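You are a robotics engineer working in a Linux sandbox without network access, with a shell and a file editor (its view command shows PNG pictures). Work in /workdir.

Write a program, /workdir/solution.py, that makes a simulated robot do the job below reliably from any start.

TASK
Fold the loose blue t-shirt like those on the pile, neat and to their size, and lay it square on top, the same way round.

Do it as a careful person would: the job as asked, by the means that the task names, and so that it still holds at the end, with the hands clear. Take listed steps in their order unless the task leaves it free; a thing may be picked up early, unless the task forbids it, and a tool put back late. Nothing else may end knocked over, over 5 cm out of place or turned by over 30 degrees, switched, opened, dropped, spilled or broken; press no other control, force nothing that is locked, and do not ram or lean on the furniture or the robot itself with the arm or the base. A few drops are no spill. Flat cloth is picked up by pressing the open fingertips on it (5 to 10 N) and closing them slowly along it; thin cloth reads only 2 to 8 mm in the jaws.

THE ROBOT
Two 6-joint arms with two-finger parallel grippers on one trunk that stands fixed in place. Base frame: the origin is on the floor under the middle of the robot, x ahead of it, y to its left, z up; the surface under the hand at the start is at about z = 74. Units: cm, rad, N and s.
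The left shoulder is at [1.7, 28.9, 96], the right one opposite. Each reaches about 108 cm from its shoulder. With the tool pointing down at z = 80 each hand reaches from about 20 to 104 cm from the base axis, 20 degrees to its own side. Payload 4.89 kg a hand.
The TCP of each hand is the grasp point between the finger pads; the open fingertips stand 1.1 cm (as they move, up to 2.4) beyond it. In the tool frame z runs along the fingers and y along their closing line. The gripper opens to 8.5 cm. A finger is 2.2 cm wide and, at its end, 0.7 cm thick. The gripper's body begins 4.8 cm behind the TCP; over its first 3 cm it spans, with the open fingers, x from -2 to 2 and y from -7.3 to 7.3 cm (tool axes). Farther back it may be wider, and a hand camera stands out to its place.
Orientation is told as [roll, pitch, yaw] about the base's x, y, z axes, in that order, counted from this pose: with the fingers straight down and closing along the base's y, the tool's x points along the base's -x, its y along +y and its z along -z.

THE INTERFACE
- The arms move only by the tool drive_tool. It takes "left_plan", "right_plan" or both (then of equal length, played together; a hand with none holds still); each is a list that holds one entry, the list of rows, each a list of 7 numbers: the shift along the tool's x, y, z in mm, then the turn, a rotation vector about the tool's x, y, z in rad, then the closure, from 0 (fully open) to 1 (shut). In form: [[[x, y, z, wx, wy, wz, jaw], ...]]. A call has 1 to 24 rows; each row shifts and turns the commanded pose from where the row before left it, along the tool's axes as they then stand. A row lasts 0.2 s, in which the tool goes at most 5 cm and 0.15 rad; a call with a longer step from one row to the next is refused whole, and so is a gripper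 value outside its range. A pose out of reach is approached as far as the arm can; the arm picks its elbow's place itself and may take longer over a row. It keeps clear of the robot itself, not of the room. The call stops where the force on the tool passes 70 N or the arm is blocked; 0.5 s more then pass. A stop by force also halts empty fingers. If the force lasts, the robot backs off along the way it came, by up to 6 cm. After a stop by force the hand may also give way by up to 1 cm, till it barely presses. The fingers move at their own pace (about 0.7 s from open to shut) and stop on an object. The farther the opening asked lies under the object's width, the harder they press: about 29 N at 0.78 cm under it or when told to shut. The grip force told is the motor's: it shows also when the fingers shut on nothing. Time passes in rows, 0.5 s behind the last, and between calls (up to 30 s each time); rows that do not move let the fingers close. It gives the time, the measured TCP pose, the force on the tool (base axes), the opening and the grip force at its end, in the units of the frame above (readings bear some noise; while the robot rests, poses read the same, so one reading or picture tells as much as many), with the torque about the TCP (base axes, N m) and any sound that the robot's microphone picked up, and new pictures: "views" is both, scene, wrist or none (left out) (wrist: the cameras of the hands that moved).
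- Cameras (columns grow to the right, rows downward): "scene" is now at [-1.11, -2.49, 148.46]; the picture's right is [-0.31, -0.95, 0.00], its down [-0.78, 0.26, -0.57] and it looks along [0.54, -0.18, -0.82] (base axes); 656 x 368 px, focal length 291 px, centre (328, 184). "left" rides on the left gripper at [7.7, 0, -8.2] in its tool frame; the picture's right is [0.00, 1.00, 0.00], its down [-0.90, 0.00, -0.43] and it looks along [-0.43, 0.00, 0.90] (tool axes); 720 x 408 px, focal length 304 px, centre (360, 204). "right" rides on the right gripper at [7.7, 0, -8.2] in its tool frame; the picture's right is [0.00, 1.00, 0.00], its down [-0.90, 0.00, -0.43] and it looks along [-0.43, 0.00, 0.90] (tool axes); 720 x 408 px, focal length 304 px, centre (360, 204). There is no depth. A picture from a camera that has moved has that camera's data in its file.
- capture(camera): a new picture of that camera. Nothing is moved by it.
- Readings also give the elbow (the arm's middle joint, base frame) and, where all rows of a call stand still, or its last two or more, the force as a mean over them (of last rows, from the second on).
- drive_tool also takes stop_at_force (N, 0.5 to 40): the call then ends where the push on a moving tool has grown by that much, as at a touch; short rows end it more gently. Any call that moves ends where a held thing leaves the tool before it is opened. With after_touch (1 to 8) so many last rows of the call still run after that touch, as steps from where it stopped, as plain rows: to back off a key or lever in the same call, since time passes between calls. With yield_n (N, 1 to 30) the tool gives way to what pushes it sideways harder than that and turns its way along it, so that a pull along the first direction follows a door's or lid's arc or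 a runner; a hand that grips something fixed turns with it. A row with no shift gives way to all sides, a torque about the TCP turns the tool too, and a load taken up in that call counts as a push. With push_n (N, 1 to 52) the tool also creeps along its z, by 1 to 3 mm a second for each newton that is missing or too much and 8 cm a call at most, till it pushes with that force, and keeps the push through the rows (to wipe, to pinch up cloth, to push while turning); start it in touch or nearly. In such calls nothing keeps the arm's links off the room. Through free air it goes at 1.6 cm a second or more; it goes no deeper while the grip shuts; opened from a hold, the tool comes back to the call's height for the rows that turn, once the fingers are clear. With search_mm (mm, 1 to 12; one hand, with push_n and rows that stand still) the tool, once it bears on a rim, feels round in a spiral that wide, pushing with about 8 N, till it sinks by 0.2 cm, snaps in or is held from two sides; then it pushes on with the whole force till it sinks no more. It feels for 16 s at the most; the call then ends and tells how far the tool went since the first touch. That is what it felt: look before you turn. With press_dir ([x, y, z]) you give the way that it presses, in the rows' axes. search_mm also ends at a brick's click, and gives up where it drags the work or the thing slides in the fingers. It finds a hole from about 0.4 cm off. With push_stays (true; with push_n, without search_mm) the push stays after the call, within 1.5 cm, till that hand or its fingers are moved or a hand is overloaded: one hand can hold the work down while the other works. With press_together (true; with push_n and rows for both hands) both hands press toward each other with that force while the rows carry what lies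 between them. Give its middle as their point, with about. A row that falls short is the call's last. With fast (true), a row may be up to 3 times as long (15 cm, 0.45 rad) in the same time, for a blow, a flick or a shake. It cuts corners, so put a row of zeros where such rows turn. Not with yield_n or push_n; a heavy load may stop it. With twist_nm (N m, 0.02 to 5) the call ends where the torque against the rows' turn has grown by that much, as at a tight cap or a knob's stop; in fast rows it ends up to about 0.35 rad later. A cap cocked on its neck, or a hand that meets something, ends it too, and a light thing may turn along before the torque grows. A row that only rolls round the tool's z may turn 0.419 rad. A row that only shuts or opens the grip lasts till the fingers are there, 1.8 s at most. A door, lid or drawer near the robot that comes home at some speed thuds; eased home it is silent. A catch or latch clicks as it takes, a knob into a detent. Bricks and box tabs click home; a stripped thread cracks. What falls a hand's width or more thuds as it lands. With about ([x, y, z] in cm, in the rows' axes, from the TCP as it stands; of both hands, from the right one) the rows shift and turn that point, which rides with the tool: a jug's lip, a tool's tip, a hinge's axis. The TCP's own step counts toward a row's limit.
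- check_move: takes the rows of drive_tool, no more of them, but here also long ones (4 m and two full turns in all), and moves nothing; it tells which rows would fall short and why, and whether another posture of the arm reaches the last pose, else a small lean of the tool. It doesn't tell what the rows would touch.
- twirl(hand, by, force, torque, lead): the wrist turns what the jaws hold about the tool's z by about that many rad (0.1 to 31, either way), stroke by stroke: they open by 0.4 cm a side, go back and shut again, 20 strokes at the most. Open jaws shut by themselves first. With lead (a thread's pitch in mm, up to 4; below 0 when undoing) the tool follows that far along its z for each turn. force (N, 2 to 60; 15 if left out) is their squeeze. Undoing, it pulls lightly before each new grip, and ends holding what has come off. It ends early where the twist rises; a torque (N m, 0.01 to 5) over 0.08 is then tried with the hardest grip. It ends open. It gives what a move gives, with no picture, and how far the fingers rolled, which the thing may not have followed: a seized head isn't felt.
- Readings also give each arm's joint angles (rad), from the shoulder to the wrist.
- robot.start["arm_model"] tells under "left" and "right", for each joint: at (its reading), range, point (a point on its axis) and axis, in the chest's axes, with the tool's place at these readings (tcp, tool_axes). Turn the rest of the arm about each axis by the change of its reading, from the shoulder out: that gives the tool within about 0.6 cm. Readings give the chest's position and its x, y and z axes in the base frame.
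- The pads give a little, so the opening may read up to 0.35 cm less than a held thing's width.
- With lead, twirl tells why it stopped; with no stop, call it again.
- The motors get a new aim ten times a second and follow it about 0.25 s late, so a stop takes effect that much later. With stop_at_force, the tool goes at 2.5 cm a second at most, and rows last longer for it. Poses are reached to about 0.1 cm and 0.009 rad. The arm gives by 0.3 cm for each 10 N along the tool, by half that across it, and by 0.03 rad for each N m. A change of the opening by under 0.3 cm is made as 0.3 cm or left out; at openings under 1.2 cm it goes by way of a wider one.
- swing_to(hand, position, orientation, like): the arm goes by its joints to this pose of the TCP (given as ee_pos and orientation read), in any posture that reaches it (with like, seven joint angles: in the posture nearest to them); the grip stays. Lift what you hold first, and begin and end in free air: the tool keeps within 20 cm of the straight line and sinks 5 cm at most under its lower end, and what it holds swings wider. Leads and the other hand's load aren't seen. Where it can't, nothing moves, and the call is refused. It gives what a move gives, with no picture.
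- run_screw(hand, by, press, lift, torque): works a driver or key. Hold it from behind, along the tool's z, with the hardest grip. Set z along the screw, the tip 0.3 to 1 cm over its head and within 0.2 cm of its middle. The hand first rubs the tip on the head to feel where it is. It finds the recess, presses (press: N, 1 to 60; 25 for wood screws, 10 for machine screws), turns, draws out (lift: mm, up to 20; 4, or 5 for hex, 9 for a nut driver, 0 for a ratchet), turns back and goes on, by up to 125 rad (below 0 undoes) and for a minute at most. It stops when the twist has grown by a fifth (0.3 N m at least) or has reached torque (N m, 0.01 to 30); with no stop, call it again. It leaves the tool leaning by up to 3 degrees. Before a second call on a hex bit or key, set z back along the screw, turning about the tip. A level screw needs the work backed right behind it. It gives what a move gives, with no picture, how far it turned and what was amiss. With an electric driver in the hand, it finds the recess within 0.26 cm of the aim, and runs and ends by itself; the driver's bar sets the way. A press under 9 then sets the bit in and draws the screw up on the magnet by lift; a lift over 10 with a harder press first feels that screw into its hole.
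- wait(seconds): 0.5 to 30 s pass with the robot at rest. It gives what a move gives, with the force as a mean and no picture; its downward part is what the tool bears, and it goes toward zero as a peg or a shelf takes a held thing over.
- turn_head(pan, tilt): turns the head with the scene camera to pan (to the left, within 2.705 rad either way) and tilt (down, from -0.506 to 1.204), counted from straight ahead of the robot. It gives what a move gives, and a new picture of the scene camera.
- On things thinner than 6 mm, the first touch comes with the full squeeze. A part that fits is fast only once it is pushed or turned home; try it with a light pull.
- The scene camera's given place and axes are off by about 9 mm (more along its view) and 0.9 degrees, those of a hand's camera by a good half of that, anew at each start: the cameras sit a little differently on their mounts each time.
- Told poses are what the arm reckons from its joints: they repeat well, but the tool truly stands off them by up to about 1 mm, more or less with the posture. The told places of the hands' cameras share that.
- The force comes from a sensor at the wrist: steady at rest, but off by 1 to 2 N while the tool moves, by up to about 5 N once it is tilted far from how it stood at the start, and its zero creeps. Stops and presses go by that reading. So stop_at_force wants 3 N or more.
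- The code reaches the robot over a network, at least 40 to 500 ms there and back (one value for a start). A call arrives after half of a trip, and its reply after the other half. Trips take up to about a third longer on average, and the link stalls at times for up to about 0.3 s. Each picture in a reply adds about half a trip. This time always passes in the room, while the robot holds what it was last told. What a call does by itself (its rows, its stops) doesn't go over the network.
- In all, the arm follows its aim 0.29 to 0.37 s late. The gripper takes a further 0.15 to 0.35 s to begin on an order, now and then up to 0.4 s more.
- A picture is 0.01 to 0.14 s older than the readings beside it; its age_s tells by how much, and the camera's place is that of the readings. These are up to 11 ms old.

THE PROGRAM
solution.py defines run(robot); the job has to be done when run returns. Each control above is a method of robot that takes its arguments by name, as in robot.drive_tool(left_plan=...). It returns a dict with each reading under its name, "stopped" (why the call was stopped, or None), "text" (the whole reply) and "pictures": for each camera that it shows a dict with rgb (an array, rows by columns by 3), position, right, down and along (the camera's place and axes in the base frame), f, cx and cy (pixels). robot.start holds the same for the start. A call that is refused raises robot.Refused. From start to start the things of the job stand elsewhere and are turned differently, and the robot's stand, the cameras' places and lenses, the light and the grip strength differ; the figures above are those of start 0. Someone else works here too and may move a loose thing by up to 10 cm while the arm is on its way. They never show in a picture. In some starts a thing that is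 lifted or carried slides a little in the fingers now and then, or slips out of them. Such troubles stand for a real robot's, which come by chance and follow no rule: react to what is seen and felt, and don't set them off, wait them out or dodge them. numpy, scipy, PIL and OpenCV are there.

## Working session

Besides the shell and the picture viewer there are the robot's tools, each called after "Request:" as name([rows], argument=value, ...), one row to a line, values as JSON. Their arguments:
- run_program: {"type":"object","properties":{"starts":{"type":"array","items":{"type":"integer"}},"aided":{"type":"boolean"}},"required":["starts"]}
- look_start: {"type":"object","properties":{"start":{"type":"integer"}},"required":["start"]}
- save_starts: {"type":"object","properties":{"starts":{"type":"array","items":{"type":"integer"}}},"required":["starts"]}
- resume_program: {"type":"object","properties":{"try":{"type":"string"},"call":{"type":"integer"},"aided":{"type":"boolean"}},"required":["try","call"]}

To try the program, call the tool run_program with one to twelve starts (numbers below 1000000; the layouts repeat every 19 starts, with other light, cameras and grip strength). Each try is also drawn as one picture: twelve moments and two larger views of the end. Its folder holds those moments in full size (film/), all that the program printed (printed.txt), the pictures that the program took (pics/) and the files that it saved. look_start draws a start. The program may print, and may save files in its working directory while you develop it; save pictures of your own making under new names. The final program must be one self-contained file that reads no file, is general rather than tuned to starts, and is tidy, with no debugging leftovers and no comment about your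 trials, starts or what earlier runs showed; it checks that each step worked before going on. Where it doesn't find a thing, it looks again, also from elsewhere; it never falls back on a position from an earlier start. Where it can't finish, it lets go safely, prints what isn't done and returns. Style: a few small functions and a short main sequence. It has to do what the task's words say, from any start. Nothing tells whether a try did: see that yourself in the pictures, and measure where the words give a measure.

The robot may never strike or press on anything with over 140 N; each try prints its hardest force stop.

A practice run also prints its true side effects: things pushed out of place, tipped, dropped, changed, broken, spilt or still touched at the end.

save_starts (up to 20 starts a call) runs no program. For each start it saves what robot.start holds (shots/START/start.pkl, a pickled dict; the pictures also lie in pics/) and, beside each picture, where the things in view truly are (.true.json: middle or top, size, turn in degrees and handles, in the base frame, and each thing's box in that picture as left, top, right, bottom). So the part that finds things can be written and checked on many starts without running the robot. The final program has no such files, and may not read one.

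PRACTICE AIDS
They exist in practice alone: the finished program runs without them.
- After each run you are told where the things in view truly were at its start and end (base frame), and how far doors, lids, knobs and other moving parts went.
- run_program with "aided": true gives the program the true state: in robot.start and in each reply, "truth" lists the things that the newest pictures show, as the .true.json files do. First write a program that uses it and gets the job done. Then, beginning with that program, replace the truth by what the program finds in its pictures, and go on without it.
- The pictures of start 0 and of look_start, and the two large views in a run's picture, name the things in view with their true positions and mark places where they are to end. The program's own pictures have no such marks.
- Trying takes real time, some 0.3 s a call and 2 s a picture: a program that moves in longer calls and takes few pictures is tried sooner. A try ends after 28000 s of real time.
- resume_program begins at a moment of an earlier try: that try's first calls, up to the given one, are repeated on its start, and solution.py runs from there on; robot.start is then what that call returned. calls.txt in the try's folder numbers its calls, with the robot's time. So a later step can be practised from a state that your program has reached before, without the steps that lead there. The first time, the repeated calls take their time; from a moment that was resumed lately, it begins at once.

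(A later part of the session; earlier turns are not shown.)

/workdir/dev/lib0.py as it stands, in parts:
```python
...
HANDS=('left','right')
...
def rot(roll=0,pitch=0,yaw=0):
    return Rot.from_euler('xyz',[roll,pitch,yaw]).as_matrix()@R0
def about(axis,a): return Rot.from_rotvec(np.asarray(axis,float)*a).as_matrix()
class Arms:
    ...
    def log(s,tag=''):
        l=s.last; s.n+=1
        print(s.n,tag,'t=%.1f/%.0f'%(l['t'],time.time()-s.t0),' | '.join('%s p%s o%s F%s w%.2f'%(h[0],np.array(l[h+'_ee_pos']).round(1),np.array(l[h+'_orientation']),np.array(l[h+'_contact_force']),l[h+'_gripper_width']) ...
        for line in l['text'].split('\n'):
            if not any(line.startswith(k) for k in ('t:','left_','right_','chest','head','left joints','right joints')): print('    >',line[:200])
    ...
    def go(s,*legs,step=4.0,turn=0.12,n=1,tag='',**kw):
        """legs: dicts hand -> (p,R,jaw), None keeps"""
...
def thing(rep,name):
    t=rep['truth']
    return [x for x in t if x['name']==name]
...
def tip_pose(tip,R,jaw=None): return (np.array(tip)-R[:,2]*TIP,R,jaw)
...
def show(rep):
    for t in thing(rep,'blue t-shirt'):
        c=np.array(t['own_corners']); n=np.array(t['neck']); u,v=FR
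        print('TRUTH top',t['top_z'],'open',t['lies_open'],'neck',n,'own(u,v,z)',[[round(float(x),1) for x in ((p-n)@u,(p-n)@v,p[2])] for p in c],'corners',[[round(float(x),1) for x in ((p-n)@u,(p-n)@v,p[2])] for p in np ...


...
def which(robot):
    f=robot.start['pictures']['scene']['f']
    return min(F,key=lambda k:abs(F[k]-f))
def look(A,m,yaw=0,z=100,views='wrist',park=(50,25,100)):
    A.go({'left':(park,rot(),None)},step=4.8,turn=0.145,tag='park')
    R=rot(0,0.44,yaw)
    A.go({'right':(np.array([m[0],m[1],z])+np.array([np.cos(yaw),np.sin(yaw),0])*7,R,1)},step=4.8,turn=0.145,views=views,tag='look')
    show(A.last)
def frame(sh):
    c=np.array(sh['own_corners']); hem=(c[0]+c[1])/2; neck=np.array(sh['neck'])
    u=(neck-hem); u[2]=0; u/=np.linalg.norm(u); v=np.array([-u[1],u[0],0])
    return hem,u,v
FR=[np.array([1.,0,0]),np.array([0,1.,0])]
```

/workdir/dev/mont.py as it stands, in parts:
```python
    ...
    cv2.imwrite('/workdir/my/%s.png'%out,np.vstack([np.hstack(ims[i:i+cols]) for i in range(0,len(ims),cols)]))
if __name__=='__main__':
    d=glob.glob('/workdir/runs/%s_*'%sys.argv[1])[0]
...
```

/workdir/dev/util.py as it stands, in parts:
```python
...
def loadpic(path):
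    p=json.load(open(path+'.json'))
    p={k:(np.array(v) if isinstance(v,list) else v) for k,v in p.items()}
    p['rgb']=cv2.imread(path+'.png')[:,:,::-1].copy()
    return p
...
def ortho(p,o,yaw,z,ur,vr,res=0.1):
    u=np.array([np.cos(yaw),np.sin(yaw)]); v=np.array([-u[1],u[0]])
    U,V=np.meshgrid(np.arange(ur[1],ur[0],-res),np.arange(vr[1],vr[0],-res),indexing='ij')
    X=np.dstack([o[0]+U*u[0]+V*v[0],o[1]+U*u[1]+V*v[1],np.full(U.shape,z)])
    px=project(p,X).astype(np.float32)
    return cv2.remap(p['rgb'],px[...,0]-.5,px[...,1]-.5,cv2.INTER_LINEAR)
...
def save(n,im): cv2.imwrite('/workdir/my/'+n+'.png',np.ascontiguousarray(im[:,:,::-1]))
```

```bash
cd /workdir; ls . dev runs; cat runs/006_start6/calls.txt | tr '\n' ';'; cat dev/lib0.py | sed -n 1,200p
```

```text
.:
dev
my
pics
runs
shots
solution.py
start0

dev:
e1.py
e2.py
e3.py
e4.py
kin.py
lib0.py
mont.py
reach.py
util.py

runs:
002_start0
003_start0
004_start0
005_start0
005_start10
005_start6
006_start1
006_start10
006_start18
006_start6
006_start7
006_start8
1 3.8 s drive_tool;2 11.8 s drive_tool;3 15.6 s drive_tool;4 19.6 s drive_tool;5 22.5 s drive_tool;6 24.8 s drive_tool;7 32.8 s drive_tool;8 36.9 s drive_tool;9 40.8 s drive_tool;10 43.9 s drive_tool;11 46.6 s drive_tool;12 49.6 s drive_tool;13 51.7 s drive_tool;14 55.4 s drive_tool;15 63.2 s drive_tool;16 67.6 s drive_tool;17 72.4 s drive_tool;18 75.4 s drive_tool;19 78.3 s drive_tool;20 82.0 s drive_tool;import numpy as np, cv2, time
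from scipy.spatial.transform import Rotation as Rot
np.set_printoptions(precision=2,suppress=True,linewidth=200)
R0=np.diag([-1.,1.,-1.])
HANDS=('left','right')
Z=np.array([0,0,1.])
def rot(roll=0,pitch=0,yaw=0):
    return Rot.from_euler('xyz',[roll,pitch,yaw]).as_matrix()@R0
def about(axis,a): return Rot.from_rotvec(np.asarray(axis,float)*a).as_matrix()
class Arms:
    def __init__(s,robot):
        s.r=robot; s.last=robot.start; s.t0=time.time(); s.n=0
        s.jaw={h:float(np.clip(1-robot.start[h+'_gripper_width']/8.5,0,1)) for h in HANDS}
        for h in HANDS:
            if s.jaw[h]>0.88: s.jaw[h]=1.0
        s.sync()
    def sync(s):
        s.p={h:np.array(s.last[h+'_ee_pos'],float) for h in HANDS}
        s.R={h:rot(*s.last[h+'_orientation']) for h in HANDS}
    def log(s,tag=''):
        l=s.last; s.n+=1
        print(s.n,tag,'t=%.1f/%.0f'%(l['t'],time.time()-s.t0),' | '.join('%s p%s o%s F%s w%.2f'%(h[0],np.array(l[h+'_ee_pos']).round(1),np.array(l[h+'_orientation']),np.array(l[h+'_contact_force']),l[h+'_gripper_width']) for h in HANDS),flush=True)
        for line in l['text'].split('\n'):
            if not any(line.startswith(k) for k in ('t:','left_','right_','chest','head','left joints','right joints')): print('    >',line[:200])
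    def play(s,paths,tag='',**kw):
        """paths: hand -> list of (p,R,jaw), one a row"""
        n=len(next(iter(paths.values())))
        views=kw.pop('views',None)
        for i in range(0,n,24):
            plans={}
            for h,path in paths.items():
                rows=[]
                for p,R,j in path[i:i+24]:
                    d=s.R[h].T@(np.array(p)-s.p[h])*10
                    w=Rot.from_matrix(s.R[h].T@R).as_rotvec()
                    rows.append([*map(float,d),*map(float,w),float(np.clip(j,0,1))])
                    s.p[h]=np.array(p,float); s.R[h]=R; s.jaw[h]=j
                plans[h+'_plan']=[rows]
            k=dict(kw)
            if views and i+24>=n: k['views']=views
            s.last=s.r.drive_tool(**plans,**k)
            s.log(tag)
            if s.last['stopped']: break
        s.sync()
        return s.last
    def go(s,*legs,step=4.0,turn=0.12,n=1,tag='',**kw):
        """legs: dicts hand -> (p,R,jaw), None keeps"""
        hs=[h for h in HANDS if any(h in g for g in legs)]
        cur={h:(s.p[h],s.R[h],s.jaw[h]) for h in hs}
        paths={h:[] for h in hs}
        for g in legs:
            m=g.get('n',n); G={}
            for h in hs:
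                p,R,j=[c if x is None else x for x,c in zip(g.get(h,(None,None,None)),cur[h])]
                p=np.array(p,float)
                w=Rot.from_matrix(cur[h][1].T@R).as_rotvec()
                G[h]=(p,R,j,w)
                m=max(m,int(np.ceil(np.linalg.norm(p-cur[h][0])/g.get('step',step))),int(np.ceil(np.linalg.norm(w)/turn)))
            for h in hs:
                p0,Ra,j0=cur[h]; p,R,j,w=G[h]
                paths[h]+=[(p0+(p-p0)*t,Ra@Rot.from_rotvec(w*t).as_matrix(),j0+(j-j0)*t) for t in np.arange(1,m+1)/m]
                cur[h]=(p,R,j)
        return s.play(paths,tag=tag,**kw)
    def cap(s,cam):
        r=s.r.capture(camera=cam); s.n+=1; return r
def thing(rep,name):
    t=rep['truth']
    return [x for x in t if x['name']==name]
TIP=2.4
def tip_pose(tip,R,jaw=None): return (np.array(tip)-R[:,2]*TIP,R,jaw)
def pinch(A,P,R,jaw=0.6,force=7,z=74.3,views=None):
    A.go({h:([*P[h][:2],z+7],R[h],jaw) for h in P},{h:([*P[h][:2],z+2.6],R[h],jaw) for h in P},tag='above',views=views)
    A.go({**{h:(None,None,None) for h in P},'n':3},{**{h:(None,None,0.84) for h in P},'n':max(1,int((0.84-jaw)/0.075))},{h:(None,None,1.0) for h in P},push_n=force,tag='pinch')
def show(rep):
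    for t in thing(rep,'blue t-shirt'):
        c=np.array(t['own_corners']); n=np.array(t['neck']); u,v=FR
        print('TRUTH top',t['top_z'],'open',t['lies_open'],'neck',n,'own(u,v,z)',[[round(float(x),1) for x in ((p-n)@u,(p-n)@v,p[2])] for p in c],'corners',[[round(float(x),1) for x in ((p-n)@u,(p-n)@v,p[2])] for p in np.array(t['corners'])])


F={0: 291.1, 1: 252.2, 2: 219.6, 3: 291.5, 4: 286.6, 5: 295.8, 6: 244.2, 7: 255.7, 8: 247.7, 9: 304.4, 10: 227.7, 11: 222.0, 12: 232.3, 13: 260.3, 14: 291.9, 15: 296.9, 16: 242.4, 17: 222.2, 18: 272.7}
def which(robot):
    f=robot.start['pictures']['scene']['f']
    return min(F,key=lambda k:abs(F[k]-f))
def look(A,m,yaw=0,z=100,views='wrist',park=(50,25,100)):
    A.go({'left':(park,rot(),None)},step=4.8,turn=0.145,tag='park')
    R=rot(0,0.44,yaw)
    A.go({'right':(np.array([m[0],m[1],z])+np.array([np.cos(yaw),np.sin(yaw),0])*7,R,1)},step=4.8,turn=0.145,views=views,tag='look')
    show(A.last)
def frame(sh):
    c=np.array(sh['own_corners']); hem=(c[0]+c[1])/2; neck=np.array(sh['neck'])
    u=(neck-hem); u[2]=0; u/=np.linalg.norm(u); v=np.array([-u[1],u[0],0])
    return hem,u,v
FR=[np.array([1.,0,0]),np.array([0,1.,0])]
```

```bash
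cd /workdir; python3 - <<'EOF'
s=open('dev/lib0.py').read()
s=s.replace("R0=np.diag","LOG=open('log.txt','w')\ndef log(*a,**k): print(*a,file=LOG,flush=True)\nR0=np.diag",1)
s=s.replace("print(s.n,tag","log(s.n,tag").replace("print('    >'","log('    >'").replace("print('TRUTH","log('TRUTH")
s+='''
SH={'left':np.array([6,42,96.]),'right':np.array([6,-42,96.])}
def leaned(h,tip,R,least=0.0):
    d=SH[h]-tip; d[2]=0; D=np.linalg.norm(d); r=np.sqrt(D*D-13.4**2)
    for a in np.arange(least,1.15,0.01):
        if np.hypot(r-26.6*np.sin(a)-10*np.cos(a),tip[2]+26.6*np.cos(a)-10*np.sin(a)-96)<80.0: break
    return about(np.cross(Z,d/D),a)@R
def hp(h,tip,yaw,jaw=None,least=0.0):
    tip=np.array(tip,float)
    return tip_pose(tip,leaned(h,tip,rot(0,0,yaw),least),jaw)
def pinch(A,P,yaw,jaw=0.6,force=7,z=74.3,views=None):
    A.go({h:hp(h,[*P[h][:2],z+7],yaw[h],jaw) for h in P},{h:hp(h,[*P[h][:2],z+0.4],yaw[h],jaw) for h in P},tag='above',views=views,step=4.5,turn=0.14)
    A.go({**{h:(None,None,None) for h in P},'n':3},{**{h:(None,None,0.84) for h in P},'n':max(1,int((0.84-jaw)/0.075))},{h:(None,None,1.0) for h in P},push_n=force,tag='pinch')
'''
open('dev/lib0.py','w').write(s)
EOF
cat > dev/e5.py <<'EOF'
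def release(A,out,jaw=0.7):
    A.go({**{h:(None,None,jaw) for h in HANDS},'n':1},{'n':1},{h:(A.p[h]+out*2+Z*3,None,None) for h in HANDS},{h:(A.p[h]+Z*9,None,None) for h in HANDS},step=3,tag='release',views='scene')
    show(A.last)
def side(A,o,u,v,sg,up,down,W):
    yaw=np.arctan2(u[1],u[0]); P={'left':o+u*43+v*sg*W,'right':o+u*3+v*sg*W}
    pinch(A,P,{h:yaw for h in P},jaw=0.58)
    st={'left':u*0.3,'right':-u*0.3}
    at=lambda d,h:{k:hp(k,[*(P[k]+st[k]+v*sg*d)[:2],74+h],yaw,least=0.015*(h-3)*(k=='right' and h>3)) for k in P}
    A.go(*[at(*x) for x in up],{'n':2},step=2.5,tag='lift')
    A.go(*[at(*x) for x in down],step=2,tag='lay')
    release(A,v*sg)
VAR={0:('a',0.55,7.5),1:('b',0.55,7.5),2:('c',0.55,7.5),3:('a',0.47,7.5),4:('b',0.47,7.5),5:('c',0.47,7.5),
     8:('a',0.4,7),9:('b',0.4,7),11:('c',0.4,7),12:('a',0.5,6.5),13:('b',0.5,6.5),18:('c',0.5,6.5)}
def run(robot):
    A=Arms(robot)
    way,jaw,gv=VAR[which(robot)]; log('VAR',way,jaw,gv)
    sh=thing(robot.start,'blue t-shirt')[0]; pl=thing(robot.start,'folded blue t-shirt')[0]
    o,u,v=frame(sh); FR[:]=u,v; yaw=np.arctan2(u[1],u[0]); W=9.4
    ym=(o+u*24)[1]; sg=1 if ym<2 else -1; d=float(np.clip(abs(ym-2)+2,6,16))
    side(A,o,u,v,sg,[(0,3),(-5,13),(-12,21)],[(-8,16),(5,3),(d,1)],W)
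    o=np.array(thing(A.last,'blue t-shirt')[0]['neck'])-u*48.4
    side(A,o,u,v,-sg,[(0,3),(-3,10),(-9,17),(-17.5,19.7)],[(-16,17),(-1,3),(1,1)],W)
    t=thing(A.last,'blue t-shirt')[0]; o=np.array(t['neck'])-u*48.4
    o=o+v*np.mean((np.array(t['corners'])-o)@v)
    Y={'left':yaw-np.pi/2,'right':yaw+np.pi/2}; S={'left':1,'right':-1}
    P={h:o+u*24.3+v*gv*S[h] for h in HANDS}
    A.go({h:hp(h,[*(P[h]+v*S[h]*10)[:2],88],Y[h],jaw) for h in HANDS},step=4.8,turn=0.145,views='wrist')
    pinch(A,P,Y,jaw=jaw)
    def at(c,z,a):
        vv=np.array([-np.sin(a),np.cos(a),0])
        return {k:hp(k,[*(c+vv*S[k]*(gv+0.2))[:2],z],a-S[k]*np.pi/2) for k in HANDS}
    m=o+u*24.3
    for du,h in {'a':[(0,12),(0,20),(0,24),(0,29)],'b':[(4,12),(9,20),(14,24),(20,29)],'c':[(-4,12),(-9,20),(-14,24),(-20,29)]}[way]:
        A.go(at(m+u*du,74+h,yaw),step=2,tag='lift',views='scene'); show(A.last)
    pc=np.array(pl['centre']); th=np.radians(pl['yaw']+90); pu=np.array([np.cos(th),np.sin(th),0]); FR[:]=pu,np.cross(Z,pu)
    c0=m+u*du; c1=pc+pu*13
    A.go(*[at(c0+(c1-c0)*(3*t*t-2*t**3),103.5,yaw+(th-yaw)*t) for t in np.arange(1,19)/18],{'n':4},step=4.9,turn=0.145,tag='carry',views='both'); show(A.last)
    A.go(at(pc+pu*11,99,th),at(pc+pu*1,90,th),step=2,tag='lay',views='scene'); show(A.last)
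    A.go(at(pc-pu*9,82,th),at(pc-pu*12,79.3,th),step=2,tag='lay',views='wrist'); show(A.last)
    release(A,-pu)
    look(A,pc,th,z=97,park=(45,10,100))
    t=thing(A.last,'blue t-shirt')[0]
    log('END rel pile: corners',[[round(float(x),1) for x in ((p-pc)@FR[0],(p-pc)@FR[1],p[2])] for p in np.array(t['corners']+[t['neck']])])
EOF
cat dev/lib0.py dev/e5.py > solution.py
```

```text
(no output)
```

Request:
run_program(starts=[0,1,2,3,4,5,8,9,11,12,13,18], aided=true)

```text
start 0: the program ran to its end; ended at 90 s after 23 calls; force stops 0; side effects: none; picture: runs/007_start0/film.png
truly, at the start (base frame, cm): blue t-shirt middle [59.1, -13.7, 74.2], its own corners (two of the hem, then the upper outer ends) [[30.8, 0.8, 74.2], [35.9, -35.3, 74.3], [75.5, -39.1, 74.3], [67.8, 15.3, 74.3]], the middle of its top edge [81.3, -10.5, 74.2], 100% lying open; folded blue t-shirt middle [46.0, -52.5, 77.1], turned -66.0 degrees; folded blue t-shirt middle [46.8, -51.6, 75.0], turned -69.0 degrees; puncture caddy middle [49.0, 38.5, 75.5], turned -90.0 degrees
truly, at the end (base frame, cm): blue t-shirt middle [47.2, -51.6, 79.7], its own corners (two of the hem, then the upper outer ends) [[49.3, -38.2, 77.7], [57.2, -53.6, 79.0], [53.4, -46.5, 78.5], [51.5, -50.8, 79.4]], the middle of its top edge [57.8, -46.4, 75.7], 29% lying open; folded blue t-shirt middle [46.0, -52.5, 77.1], turned -66.0 degrees; folded blue t-shirt middle [46.8, -51.6, 75.0], turned -69.0 degrees; puncture caddy middle [49.0, 38.5, 75.5], turned -90.0 degrees

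start 1: the program ran to its end; ended at 95 s after 24 calls; force stops 0; side effects: none; picture: runs/007_start1/film.png
truly, at the start (base frame, cm): blue t-shirt middle [56.3, -4.0, 74.2], its own corners (two of the hem, then the upper outer ends) [[27.1, 8.5, 74.2], [34.6, -27.2, 74.3], [74.3, -28.3, 74.3], [63.0, 25.5, 74.3]], the middle of its top edge [78.2, 0.6, 74.2], 100% lying open; folded blue t-shirt middle [41.0, -47.1, 77.1], turned -100.0 degrees; folded blue t-shirt middle [42.0, -47.5, 75.0], turned -103.0 degrees; caddy leaflet middle [78.9, 60.0, 87.3], turned -90.0 degrees; puncture caddy middle [44.0, 48.5, 75.5], turned -90.0 degrees; glue tube middle [55.5, 66.0, 78.0], turned -90.0 degrees
truly, at the end (base frame, cm): blue t-shirt middle [39.9, -47.1, 79.3], its own corners (two of the hem, then the upper outer ends) [[52.2, -41.2, 79.2], [46.9, -59.7, 76.1], [46.7, -46.8, 79.5], [44.8, -48.4, 79.1]], the middle of its top edge [51.6, -49.4, 78.3], 31% lying open; folded blue t-shirt middle [41.0, -47.1, 77.1], turned -100.0 degrees; folded blue t-shirt middle [42.0, -47.5, 75.0], turned -103.0 degrees

start 2: the program ran to its end; ended at 76 s after 23 calls; force stops 0; side effects: none; picture: runs/007_start2/film.png
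truly, at the start (base frame, cm): blue t-shirt middle [60.3, 2.7, 74.2], its own corners (two of the hem, then the upper outer ends) [[30.6, 14.0, 74.2], [39.6, -21.3, 74.3], [79.3, -20.7, 74.3], [65.8, 32.5, 74.3]], the middle of its top edge [82.0, 8.3, 74.2], 100% lying open; folded blue t-shirt middle [42.1, -43.6, 77.1], turned -72.0 degrees; folded blue t-shirt middle [43.0, -42.3, 75.0], turned -75.0 degrees; puncture caddy middle [44.0, 48.5, 75.5], turned -90.0 degrees
truly, at the end (base frame, cm): blue t-shirt middle [43.1, -42.9, 79.6], its own corners (two of the hem, then the upper outer ends) [[49.3, -35.1, 78.6], [53.2, -46.5, 78.6], [48.1, -41.6, 78.7], [50.2, -41.1, 78.9]], the middle of its top edge [54.4, -39.5, 75.4], 30% lying open; folded blue t-shirt middle [42.1, -43.6, 77.1], turned -72.0 degrees; folded blue t-shirt middle [43.0, -42.3, 75.0], turned -75.0 degrees

start 3: the program ran to its end; ended at 90 s after 23 calls; force stops 0; side effects: none; picture: runs/007_start3/film.png
truly, at the start (base frame, cm): blue t-shirt middle [57.0, -10.9, 74.2], its own corners (two of the hem, then the upper outer ends) [[28.8, 3.7, 74.2], [33.7, -32.4, 74.3], [73.2, -36.3, 74.3], [65.9, 18.0, 74.3]], the middle of its top edge [79.2, -7.8, 74.2], 100% lying open; folded blue t-shirt middle [52.7, -49.4, 77.1], turned -89.0 degrees; folded blue t-shirt middle [53.6, -49.0, 75.0], turned -92.0 degrees; puncture caddy middle [44.0, 43.5, 75.5], turned -90.0 degrees; caddy leaflet middle [78.8, 55.0, 87.3], turned -90.0 degrees
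truly, at the end (base frame, cm): blue t-shirt middle [50.4, -49.3, 79.4], its own corners (two of the hem, then the upper outer ends) [[60.3, -40.1, 78.3], [59.4, -53.7, 80.6], [57.4, -47.2, 79.9], [54.7, -47.9, 78.6]], the middle of its top edge [62.4, -50.1, 78.3], 29% lying open; folded blue t-shirt middle [52.7, -49.4, 77.1], turned -89.0 degrees; folded blue t-shirt middle [53.6, -49.0, 75.0], turned -92.0 degrees; puncture caddy middle [44.0, 43.5, 75.5], turned -90.0 degrees

start 4: the program ran to its end; ended at 82 s after 23 calls; force stops 0; side effects: none; picture: runs/007_start4/film.png
truly, at the start (base frame, cm): blue t-shirt middle [57.6, 2.0, 74.2], its own corners (two of the hem, then the upper outer ends) [[27.1, 11.0, 74.2], [38.7, -23.5, 74.3], [78.3, -20.0, 74.2], [60.9, 32.0, 74.3]], the middle of its top edge [78.8, 9.1, 74.2], 100% lying open; folded blue t-shirt middle [49.3, -45.3, 77.1], turned -58.0 degrees; folded blue t-shirt middle [49.8, -44.4, 75.0], turned -61.0 degrees; puncture caddy middle [44.0, 48.5, 75.5], turned -90.0 degrees; caddy leaflet middle [78.9, 60.0, 87.3], turned -90.0 degrees
truly, at the end (base frame, cm): blue t-shirt middle [51.3, -44.3, 79.5], its own corners (two of the hem, then the upper outer ends) [[56.2, -36.6, 78.6], [60.5, -43.8, 78.6], [56.1, -38.8, 79.7], [55.9, -42.1, 79.5]], the middle of its top edge [61.2, -39.0, 74.6], 28% lying open; folded blue t-shirt middle [49.3, -45.3, 77.1], turned -58.0 degrees; folded blue t-shirt middle [49.8, -44.4, 75.0], turned -61.0 degrees

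start 5: the program ran to its end; ended at 85 s after 23 calls; force stops 0; side effects: none; picture: runs/007_start5/film.png
truly, at the start (base frame, cm): blue t-shirt middle [54.3, 10.9, 74.2], its own corners (two of the hem, then the upper outer ends) [[28.6, 29.5, 74.2], [28.1, -7.0, 74.3], [66.6, -16.7, 74.3], [67.4, 38.1, 74.3]], the middle of its top edge [76.7, 10.6, 74.2], 100% lying open; puncture caddy middle [44.0, 58.5, 75.5], turned -90.0 degrees; folded blue t-shirt middle [50.5, -39.5, 77.1], turned -65.0 degrees; folded blue t-shirt middle [51.2, -38.7, 75.0], turned -67.0 degrees; caddy leaflet middle [78.9, 70.0, 87.3], turned -90.0 degrees
truly, at the end (base frame, cm): blue t-shirt middle [48.7, -40.3, 79.5], its own corners (two of the hem, then the upper outer ends) [[54.5, -31.4, 80.1], [60.6, -40.5, 78.9], [54.1, -38.2, 79.2], [52.6, -39.1, 79.9]], the middle of its top edge [59.7, -35.4, 78.3], 30% lying open; folded blue t-shirt middle [50.5, -39.5, 77.1], turned -65.0 degrees; folded blue t-shirt middle [51.2, -38.7, 75.0], turned -67.0 degrees

start 8: the program ran to its end; ended at 82 s after 23 calls; force stops 0; side effects: none; picture: runs/007_start8/film.png
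truly, at the start (base frame, cm): blue t-shirt middle [55.8, 1.4, 74.2], its own corners (two of the hem, then the upper outer ends) [[28.3, 17.2, 74.2], [31.6, -19.1, 74.3], [70.9, -24.8, 74.3], [65.9, 29.9, 74.3]], the middle of its top edge [78.1, 3.4, 74.2], 100% lying open; folded blue t-shirt middle [52.6, -43.3, 77.1], turned -116.0 degrees; folded blue t-shirt middle [53.6, -42.9, 75.0], turned -119.0 degrees
truly, at the end (base frame, cm): blue t-shirt middle [50.2, -42.3, 79.3], its own corners (two of the hem, then the upper outer ends) [[63.6, -38.1, 78.8], [56.1, -50.5, 79.5], [56.6, -41.2, 79.3], [54.4, -44.2, 78.7]], the middle of its top edge [61.4, -48.3, 78.3], 30% lying open; folded blue t-shirt middle [52.6, -43.3, 77.1], turned -116.0 degrees; folded blue t-shirt middle [53.6, -42.9, 75.0], turned -119.0 degrees

start 9: the program ran to its end; ended at 85 s after 23 calls; force stops 0; side effects: none; picture: runs/007_start9/film.png
truly, at the start (base frame, cm): blue t-shirt middle [68.9, 6.6, 74.2], its own corners (two of the hem, then the upper outer ends) [[42.0, 23.5, 74.2], [44.0, -13.0, 74.3], [83.0, -20.1, 74.3], [80.1, 34.7, 74.3]], the middle of its top edge [91.3, 7.9, 74.2], 100% lying open; folded blue t-shirt middle [52.8, -40.9, 77.1], turned -100.0 degrees; folded blue t-shirt middle [53.8, -41.3, 75.0], turned -102.0 degrees; puncture caddy middle [54.0, 53.5, 75.5], turned -90.0 degrees
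truly, at the end (base frame, cm): blue t-shirt middle [50.3, -40.4, 79.3], its own corners (two of the hem, then the upper outer ends) [[61.2, -36.9, 79.4], [58.7, -47.6, 79.1], [56.3, -42.5, 78.6], [56.2, -40.3, 80.5]], the middle of its top edge [62.6, -42.1, 78.3], 30% lying open; folded blue t-shirt middle [52.8, -40.9, 77.1], turned -100.0 degrees; folded blue t-shirt middle [53.8, -41.3, 75.0], turned -102.0 degrees

start 11: the program ran to its end; ended at 82 s after 23 calls; force stops 0; side effects: none; picture: runs/007_start11/film.png
truly, at the start (base frame, cm): blue t-shirt middle [57.0, 13.5, 74.2], its own corners (two of the hem, then the upper outer ends) [[28.3, 27.0, 74.2], [34.5, -9.0, 74.3], [74.2, -11.4, 74.3], [64.8, 42.7, 74.3]], the middle of its top edge [79.1, 17.3, 74.2], 100% lying open; folded blue t-shirt middle [59.4, -35.8, 77.1], turned -110.0 degrees; folded blue t-shirt middle [60.4, -35.6, 75.0], turned -113.0 degrees; puncture caddy middle [49.0, 58.5, 75.5], turned -90.0 degrees; caddy leaflet middle [83.9, 70.0, 87.3], turned -90.0 degrees
truly, at the end (base frame, cm): blue t-shirt middle [57.1, -35.1, 79.4], its own corners (two of the hem, then the upper outer ends) [[70.6, -31.2, 78.9], [64.9, -44.7, 79.3], [63.8, -37.9, 79.2], [62.5, -36.1, 80.4]], the middle of its top edge [67.9, -39.2, 78.5], 30% lying open; folded blue t-shirt middle [59.4, -35.8, 77.1], turned -110.0 degrees; folded blue t-shirt middle [60.4, -35.6, 75.0], turned -113.0 degrees

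start 12: the program ran to its end; ended at 96 s after 24 calls; force stops 0; side effects: none; picture: runs/007_start12/film.png
truly, at the start (base frame, cm): blue t-shirt middle [64.0, -8.1, 74.2], its own corners (two of the hem, then the upper outer ends) [[37.8, 9.8, 74.2], [38.3, -26.7, 74.3], [77.1, -35.3, 74.3], [76.3, 19.6, 74.3]], the middle of its top edge [86.4, -7.7, 74.2], 100% lying open; folded blue t-shirt middle [48.4, -60.1, 77.1], turned -76.0 degrees; folded blue t-shirt middle [49.4, -58.9, 75.0], turned -78.0 degrees; puncture caddy middle [49.0, 38.5, 75.5], turned -90.0 degrees
truly, at the end (base frame, cm): blue t-shirt middle [48.9, -60.1, 79.8], its own corners (two of the hem, then the upper outer ends) [[57.1, -52.2, 79.1], [58.3, -63.2, 78.8], [55.5, -56.1, 79.6], [53.6, -60.2, 78.7]], the middle of its top edge [61.0, -57.8, 76.9], 29% lying open; folded blue t-shirt middle [48.4, -60.1, 77.1], turned -76.0 degrees; folded blue t-shirt middle [49.4, -58.9, 75.0], turned -78.0 degrees; puncture caddy middle [49.0, 38.5, 75.5], turned -90.0 degrees

start 13: the program ran to its end; ended at 83 s after 24 calls; force stops 0; side effects: none; picture: runs/007_start13/film.png
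truly, at the start (base frame, cm): blue t-shirt middle [60.3, -1.2, 74.2], its own corners (two of the hem, then the upper outer ends) [[29.7, 7.2, 74.2], [42.1, -27.1, 74.3], [81.6, -22.7, 74.3], [63.0, 28.9, 74.3]], the middle of its top edge [81.4, 6.4, 74.2], 100% lying open; folded blue t-shirt middle [49.0, -50.9, 77.1], turned -107.0 degrees; folded blue t-shirt middle [50.0, -50.9, 75.0], turned -110.0 degrees; caddy leaflet middle [78.9, 60.0, 87.3], turned -90.0 degrees; puncture caddy middle [44.0, 48.5, 75.5], turned -90.0 degrees
truly, at the end (base frame, cm): blue t-shirt middle [46.9, -50.1, 79.5], its own corners (two of the hem, then the upper outer ends) [[57.3, -49.4, 78.8], [53.8, -58.0, 78.7], [53.1, -48.1, 80.6], [51.8, -52.5, 78.9]], the middle of its top edge [58.3, -53.6, 78.3], 28% lying open; folded blue t-shirt middle [49.0, -50.9, 77.1], turned -107.0 degrees; folded blue t-shirt middle [50.0, -50.9, 75.0], turned -110.0 degrees

start 18: the program ran to its end; ended at 85 s after 23 calls; force stops 0; side effects: none; picture: runs/007_start18/film.png
truly, at the start (base frame, cm): blue t-shirt middle [56.8, 2.5, 74.2], its own corners (two of the hem, then the upper outer ends) [[31.2, 21.3, 74.2], [30.4, -15.1, 74.3], [68.9, -25.2, 74.3], [70.1, 29.7, 74.3]], the middle of its top edge [79.2, 2.0, 74.2], 100% lying open; puncture caddy middle [44.0, 48.5, 75.5], turned -90.0 degrees; folded blue t-shirt middle [47.3, -50.4, 77.1], turned -96.0 degrees; folded blue t-shirt middle [48.3, -50.7, 75.0], turned -99.0 degrees; caddy leaflet middle [78.8, 60.0, 87.3], turned -90.0 degrees; glue tube middle [55.5, 66.0, 78.0], turned -90.0 degrees
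truly, at the end (base frame, cm): blue t-shirt middle [44.7, -49.8, 79.5], its own corners (two of the hem, then the upper outer ends) [[56.9, -42.0, 79.4], [49.9, -58.9, 79.2], [50.8, -50.2, 78.7], [50.9, -52.5, 79.7]], the middle of its top edge [56.9, -50.3, 78.3], 29% lying open; folded blue t-shirt middle [47.3, -50.4, 77.1], turned -97.0 degrees; folded blue t-shirt middle [48.3, -50.7, 75.0], turned -99.0 degrees
```

```bash
cd /workdir; ls runs/007_start0; for s in 0 1 2 3 4 5 8 9 11 12 13 18; do echo "== $s $(grep -E 'pinch|VAR|carry' runs/007_start$s/log.txt | sed -E 's/p\[[^]]*\] o\[[^]]*\] F\[[^]]*\]//g; s/t=[0-9./]*//' | tr '\n' ' ')"; grep -E "^ +>" runs/007_start$s/log.txt | cut -c1-150 | head -3; grep TRUTH runs/007_start$s/log.txt | tail -1 | cut -d' ' -f2-3,9- | sed 's/corners.*//'; grep END runs/007_start$s/log.txt; done
```

```text
calls.txt
film
film.png
log.txt
pics
printed.txt
solution.py
== 0 VAR a 0.55 7.5 2 pinch  l  w0.52 | r  w0.44 7 pinch  l  w0.44 | r  w0.40 13 pinch  l  w0.60 | r  w0.68 18 carry  l  w0.48 | r  w0.36 
    > stops so far: 1
    > stopped in row 8 (left hand): the arm was blocked (arm near the other arm); the commanded pose is now the measured one
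    > stops so far: 1
top 82.6 -46.4  75.7] own(u,v,z) [[-4.4, 10.9, 77.7], [-3.5, -6.3, 79.0], [-4.1, 1.7, 78.5], [-7.5, -1.5, 79.4]] 
END rel pile: corners [[-9.6, 9.3, 79.6], [-9.1, -9.5, 80.7], [12.7, -10.7, 76.2], [12.2, 12.0, 77.2], [13.3, 0.8, 75.7]]
== 1 VAR b 0.55 7.5 2 pinch  l  w0.44 | r  w0.32 7 pinch  l  w0.44 | r  w0.44 13 pinch  l  w0.44 | r  w0.60 18 carry  l  w0.40 | r  w0.44 19 carry  l  w0.40 | r  w0.44 
    > left hand out of reach, approached as far as the arm can: row 10 (row 10: the arm would meet the other arm; short by 1.1 cm and 0.0 rad)
    > right hand out of reach, approached as far as the arm can: row 10 (row 10: the arm would meet the robot's body; short by 1.0 cm and 0.0 rad)
    > left hand out of reach, approached as far as the arm can: row 3 (row 3: the arm would meet the other arm; short by 0.7 cm and 0.0 rad)
top 81.8 -49.4  78.3] own(u,v,z) [[-0.8, 8.2, 79.2], [-2.8, -11.0, 76.1], [-5.3, 1.7, 79.5], [-6.9, -0.2, 79.1]] 
END rel pile: corners [[-11.8, -10.0, 78.9], [8.8, -12.4, 78.9], [9.2, 11.0, 78.5], [-11.9, 10.3, 80.2], [10.8, -0.4, 78.3]]
== 2 VAR c 0.55 7.5 2 pinch  l  w0.41 | r  w0.41 7 pinch  l  w0.41 | r  w0.37 13 pinch  l  w0.78 | r  w0.67 18 carry  l  w0.70 | r  w0.67 
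    > left hand out of reach, approached as far as the arm can: row 6 (row 6: the arm would meet the other arm; short by 1.3 cm and 0.0 rad)
    > left hand out of reach, approached as far as the arm can: row 4 (row 4: the arm would meet the other arm; short by 1.2 cm and 0.0 rad)
top 82.5 -39.5  75.4] own(u,v,z) [[-3.5, 5.8, 78.6], [-3.3, -6.3, 78.6], [-6.6, -0.1, 78.7], [-4.5, -0.2, 78.9]] 
END rel pile: corners [[-9.8, 10.7, 80.0], [-9.3, -10.6, 78.9], [11.9, -11.0, 76.7], [11.5, 12.0, 76.0], [13.0, 0.1, 75.4]]
== 3 VAR a 0.47 7.5 2 pinch  l  w0.48 | r  w0.48 7 pinch  l  w0.40 | r  w0.48 13 pinch  l  w0.68 | r  w0.68 18 carry  l  w0.65 | r  w0.65 
top 81.6 -50.1  78.3] own(u,v,z) [[-1.9, 10.0, 78.3], [-3.1, -3.5, 80.6], [-4.9, 3.0, 79.9], [-7.7, 2.3, 78.6]] 
END rel pile: corners [[-13.5, 9.5, 79.6], [-13.6, -9.7, 79.2], [9.2, -10.4, 79.8], [9.0, 10.5, 79.4], [9.7, -0.9, 78.3]]
== 4 VAR b 0.47 7.5 2 pinch  l  w0.47 | r  w0.35 7 pinch  l  w0.47 | r  w0.35 13 pinch  l  w0.70 | r  w0.70 18 carry  l  w0.70 | r  w0.66 
    > left hand out of reach, approached as far as the arm can: row 4 (row 4: the arm would meet the other arm; short by 1.1 cm and 0.0 rad)
    > left hand out of reach, approached as far as the arm can: row 4 (row 4: the arm would meet the other arm; short by 1.0 cm and 0.0 rad)
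top 83.0 -39.   74.6] own(u,v,z) [[-3.0, 4.7, 78.6], [-3.1, -3.7, 78.6], [-4.2, 2.9, 79.7], [-6.1, 0.2, 79.5]] 
END rel pile: corners [[-8.0, 9.6, 78.5], [-9.1, -9.7, 79.3], [13.3, -10.3, 75.8], [12.4, 10.3, 75.2], [13.4, -1.0, 74.6]]
== 5 VAR c 0.47 7.5 2 pinch  l  w0.41 | r  w0.49 7 pinch  l  w0.43 | r  w0.43 13 pinch  l  w0.72 | r  w0.75 18 carry  l  w0.72 | r  w0.67 
    > left hand out of reach, approached as far as the arm can: row 10 (row 10: the arm would meet the other arm; short by 0.8 cm and 0.0 rad)
    > left hand out of reach, approached as far as the arm can: row 4 (row 4: the arm would meet the other arm; short by 1.2 cm and 0.0 rad)
top 82.1 -35.4  78.3] own(u,v,z) [[-3.0, 5.8, 80.1], [-1.3, -5.0, 78.9], [-6.3, -0.2, 79.2], [-8.0, -0.4, 79.9]] 
END rel pile: corners [[-13.3, 9.8, 80.4], [-13.5, -10.0, 79.6], [9.1, -11.3, 78.9], [9.8, 10.0, 80.3], [10.1, -0.2, 78.3]]
== 8 VAR a 0.4 7 2 pinch  l  w0.43 | r  w0.36 7 pinch  l  w0.32 | r  w0.36 13 pinch  l  w0.72 | r  w0.72 18 carry  l  w0.65 | r  w0.72 
top 81.7 -48.3  78.3] own(u,v,z) [[-2.5, 10.1, 78.8], [-3.8, -4.3, 79.5], [-7.4, 4.3, 79.3], [-8.1, 0.6, 78.7]] 
END rel pile: corners [[-13.3, -10.4, 79.3], [9.5, -11.1, 79.5], [8.3, 11.2, 80.4], [-13.1, 9.9, 79.1], [10.1, -0.6, 78.3]]
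== 9 VAR b 0.4 7 2 pinch  l  w0.39 | r  w0.43 7 pinch  l  w0.39 | r  w0.35 13 pinch  l  w0.74 | r  w0.70 18 carry  l  w0.70 | r  w0.70 
top 81.5 -42.1  78.3] own(u,v,z) [[-2.3, 4.9, 79.4], [-2.9, -6.1, 79.1], [-6.1, -1.5, 78.6], [-6.6, 0.7, 80.5]] 
END rel pile: corners [[-14.0, -9.6, 79.1], [9.0, -10.9, 79.2], [9.2, 10.9, 79.6], [-13.1, 10.2, 79.6], [9.9, 0.5, 78.3]]
== 11 VAR c 0.4 7 2 pinch  l  w0.41 | r  w0.53 7 pinch  l  w0.44 | r  w0.41 13 pinch  l  w0.77 | r  w0.65 18 carry  l  w0.65 | r  w0.65 
top 81.8 -39.2  78.5] own(u,v,z) [[-0.2, 8.4, 78.9], [-0.9, -6.2, 79.3], [-4.3, -0.2, 79.2], [-6.1, 1.1, 80.4]] 
END rel pile: corners [[-13.3, -10.4, 80.2], [7.4, -12.5, 78.2], [8.2, 10.9, 80.7], [-13.3, 9.9, 79.6], [9.2, -0.3, 78.5]]
== 12 VAR a 0.5 6.5 2 pinch  l  w0.33 | r  w0.47 7 pinch  l  w0.40 | r  w0.35 13 pinch  l  w0.45 | r  w0.72 18 carry  l  w0.35 | r  w0.68 19 carry  l  w0.35 | r  w0.68 
    > left hand out of reach, approached as far as the arm can: row 7 (row 7: the arm would meet the other arm; short by 1.2 cm and 0.017 rad)
    > right hand out of reach, approached as far as the arm can: row 7 (row 7: the arm would meet the other arm; short by 0.7 cm and 0.0 rad)
    > left hand out of reach, approached as far as the arm can: row 3 (row 3: the arm would meet the other arm; short by 1.0 cm and 0.0 rad)
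top 82.4  -57.8  76.9] own(u,v,z) [[-2.4, 6.4, 79.1], [-3.9, -4.6, 78.8], [-4.9, 3.0, 79.6], [-7.8, -0.5, 78.7]] 
END rel pile: corners [[-9.7, 8.9, 80.5], [-10.9, -9.1, 80.4], [11.9, -11.0, 77.4], [11.5, 11.1, 77.9], [12.8, -0.8, 76.9]]
== 13 VAR b 0.5 6.5 2 pinch  l  w0.39 | r  w0.39 7 pinch  l  w0.37 | r  w0.44 13 pinch  l  w0.48 | r  w0.64 18 carry  l  w0.44 | r  w0.64 19 carry  l  w0.44 | r  w0.64 
top 81.8 -53.6  78.3] own(u,v,z) [[-2.2, 3.7, 78.8], [-3.0, -5.5, 78.7], [-6.6, 3.7, 80.6], [-6.5, -0.8, 78.9]] 
END rel pile: corners [[-13.4, -9.4, 80.0], [8.5, -10.6, 78.4], [8.3, 11.1, 77.9], [-13.3, 9.1, 80.0], [9.7, 0.1, 78.3]]
== 18 VAR c 0.5 6.5 2 pinch  l  w0.32 | r  w0.48 7 pinch  l  w0.48 | r  w0.36 13 pinch  l  w0.64 | r  w0.68 18 carry  l  w0.60 | r  w0.68 
top 81.9 -50.3  78.3] own(u,v,z) [[-0.9, 8.3, 79.4], [-6.1, -9.3, 79.2], [-6.1, -0.5, 78.7], [-5.7, -2.8, 79.7]] 
END rel pile: corners [[-13.7, -9.4, 80.0], [8.7, -11.3, 78.7], [8.3, 11.9, 80.4], [-12.8, 9.9, 79.0], [9.5, 1.1, 78.3]]
```

```bash
cd /workdir/dev; cat > fin.py <<'EOF'
import sys,glob
from util import *
def pile(s):
    t=json.load(open(f'/workdir/shots/{s%19}/pics/000_scene.true.json'))['things']
    p=[x for x in t if x['name'].startswith('folded')][0]
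    return np.array(p['centre']),np.radians(p['yaw']+90)
if __name__=='__main__':
    ims=[]
    for d in sorted(glob.glob('/workdir/runs/%s_start*'%sys.argv[1]),key=lambda d:int(d.split('start')[-1])):
        s=int(d.split('start')[-1]); c,th=pile(s)
        p=loadpic(sorted(glob.glob(d+'/pics/*right.png'))[-1][:-4])
        im=ortho(p,c,th,80,(-17,17),(-16,16),.1)
        im=np.clip(im*(110/im[120:220,100:220,2].mean()*1.3),0,255).astype(np.uint8)
        cv2.rectangle(im,(int(160-107.5),170-122),(int(160+107.5),170+122),(255,255,0),1)
        cv2.putText(im,str(s),(4,20),0,.7,(255,255,255),2); ims.append(im)
    n=int(sys.argv[2]) if len(sys.argv)>2 else 4
    while len(ims)%n: ims.append(ims[0]*0)
    save('a',np.vstack([np.hstack(ims[i:i+n]) for i in range(0,len(ims),n)]))
EOF
python3 fin.py 007; cd ..; for s in 0 1 2 4 5 12; do echo == $s; grep -B1 -E "^ +>" runs/007_start$s/log.txt | grep -v '^--' | sed -E 's/F\[[^]]*\]//g; s/out of reach, approached as far as the arm can//' | cut -c1-150 | head -6; done
```

```text
== 0
20 lay t=80.0/1075 l p[ 36.7 -47.6  86.2] o[-0.02 -0.22 -1.15]  w0.48 | r p[ 43.1 -62.3  86.4] o[ 0.   -0.    1.99]  w0.36
    > stops so far: 1
    > stopped in row 8 (left hand): the arm was blocked (arm near the other arm); the commanded pose is now the measured one
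21 release t=82.8/1092 l p[ 36.7 -47.5  95.2] o[-0.02 -0.22 -1.15]  w2.60 | r p[ 43.2 -62.2  95.4] o[-0.   -0.    1.99]  w2.56
    > stops so far: 1
22 park t=86.3/1093 l p[ 44.9  10.  100. ] o[-0.01 -0.    0.  ]  w2.60 | r p[ 43.2 -62.2  95.4] o[-0.   -0.    1.99]  w2.56
== 1
21 lay t=83.9/996 l p[ 31.2 -37.7  82.6] o[-0.   -0.   -1.74]  w0.36 | r p[ 28.6 -52.7  82.4] o[-0.01  0.    1.4 ]  w0.44
    > left hand : row 10 (row 10: the arm would meet the other arm; short by 1.1 cm and 0.0 rad)
    > right hand : row 10 (row 10: the arm would meet the robot's body; short by 1.0 cm and 0.0 rad)
22 release t=86.4/1011 l p[ 31.2 -37.5  82.6] o[-0.   -0.   -1.74]  w2.56 | r p[ 28.6 -52.6  82.5] o[-0.   0.   1.4]  w2.52
    > left hand : row 3 (row 3: the arm would meet the other arm; short by 0.7 cm and 0.0 rad)
    > stops so far: 1
== 2
20 lay t=66.9/727 l p[ 33.4 -38.3  86.3] o[ 0.   -0.   -1.26]  w0.70 | r p[ 37.3 -53.3  85.5] o[-0.   -0.01  1.89]  w0.67
    > left hand : row 6 (row 6: the arm would meet the other arm; short by 1.3 cm and 0.0 rad)
21 release t=69.1/749 l p[ 32.2 -38.7  88.3] o[ 0.   -0.   -1.26]  w2.52 | r p[ 35.4 -53.9  88.5] o[-0.   -0.01  1.88]  w2.59
    > left hand : row 4 (row 4: the arm would meet the other arm; short by 1.2 cm and 0.0 rad)
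== 4
20 lay t=74.1/856 l p[ 42.2 -40.6  88.7] o[-0.01 -0.05 -1.01]  w0.70 | r p[ 49.4 -54.4  87.8] o[-0.    0.    2.13]  w0.66
    > left hand : row 4 (row 4: the arm would meet the other arm; short by 1.1 cm and 0.0 rad)
21 release t=76.3/876 l p[ 40.9 -41.3  90.8] o[-0.01 -0.05 -1.01]  w2.54 | r p[ 47.7 -55.4  90.8] o[-0.01  0.    2.13]  w2.61
    > left hand : row 4 (row 4: the arm would meet the other arm; short by 1.0 cm and 0.0 rad)
== 5
20 lay t=76.1/874 l p[ 36.9 -37.4  82.3] o[ 0.    0.   -1.14]  w0.72 | r p[ 43.  -51.5  81.8] o[-0.    0.    2.01]  w0.72
    > left hand : row 10 (row 10: the arm would meet the other arm; short by 0.8 cm and 0.0 rad)
21 release t=78.3/903 l p[ 35.8 -37.8  84.1] o[-0.    0.   -1.14]  w2.61 | r p[ 41.2 -52.4  84.7] o[-0.    0.01  2.01]  w2.52
    > left hand : row 4 (row 4: the arm would meet the other arm; short by 1.2 cm and 0.0 rad)
== 12
21 lay t=84.6/1025 l p[ 38.6 -54.4  84.9] o[ 0.05 -0.55 -1.33]  w0.35 | r p[ 41.8 -68.6  84.8] o[-0.01 -0.    1.82]  w0.68
    > left hand : row 7 (row 7: the arm would meet the other arm; short by 1.2 cm and 0.017 rad)
    > right hand : row 7 (row 7: the arm would meet the other arm; short by 0.7 cm and 0.0 rad)
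22 release t=87.1/1042 l p[ 38.7 -54.4  84.9] o[ 0.05 -0.55 -1.33]  w2.55 | r p[ 41.8 -68.6  84.8] o[ 0.   -0.01  1.82]  w2.60
    > left hand : row 3 (row 3: the arm would meet the other arm; short by 1.0 cm and 0.0 rad)
    > right hand : row 3 (row 3: the arm would meet the other arm; short by 1.0 cm and 0.0 rad)
```

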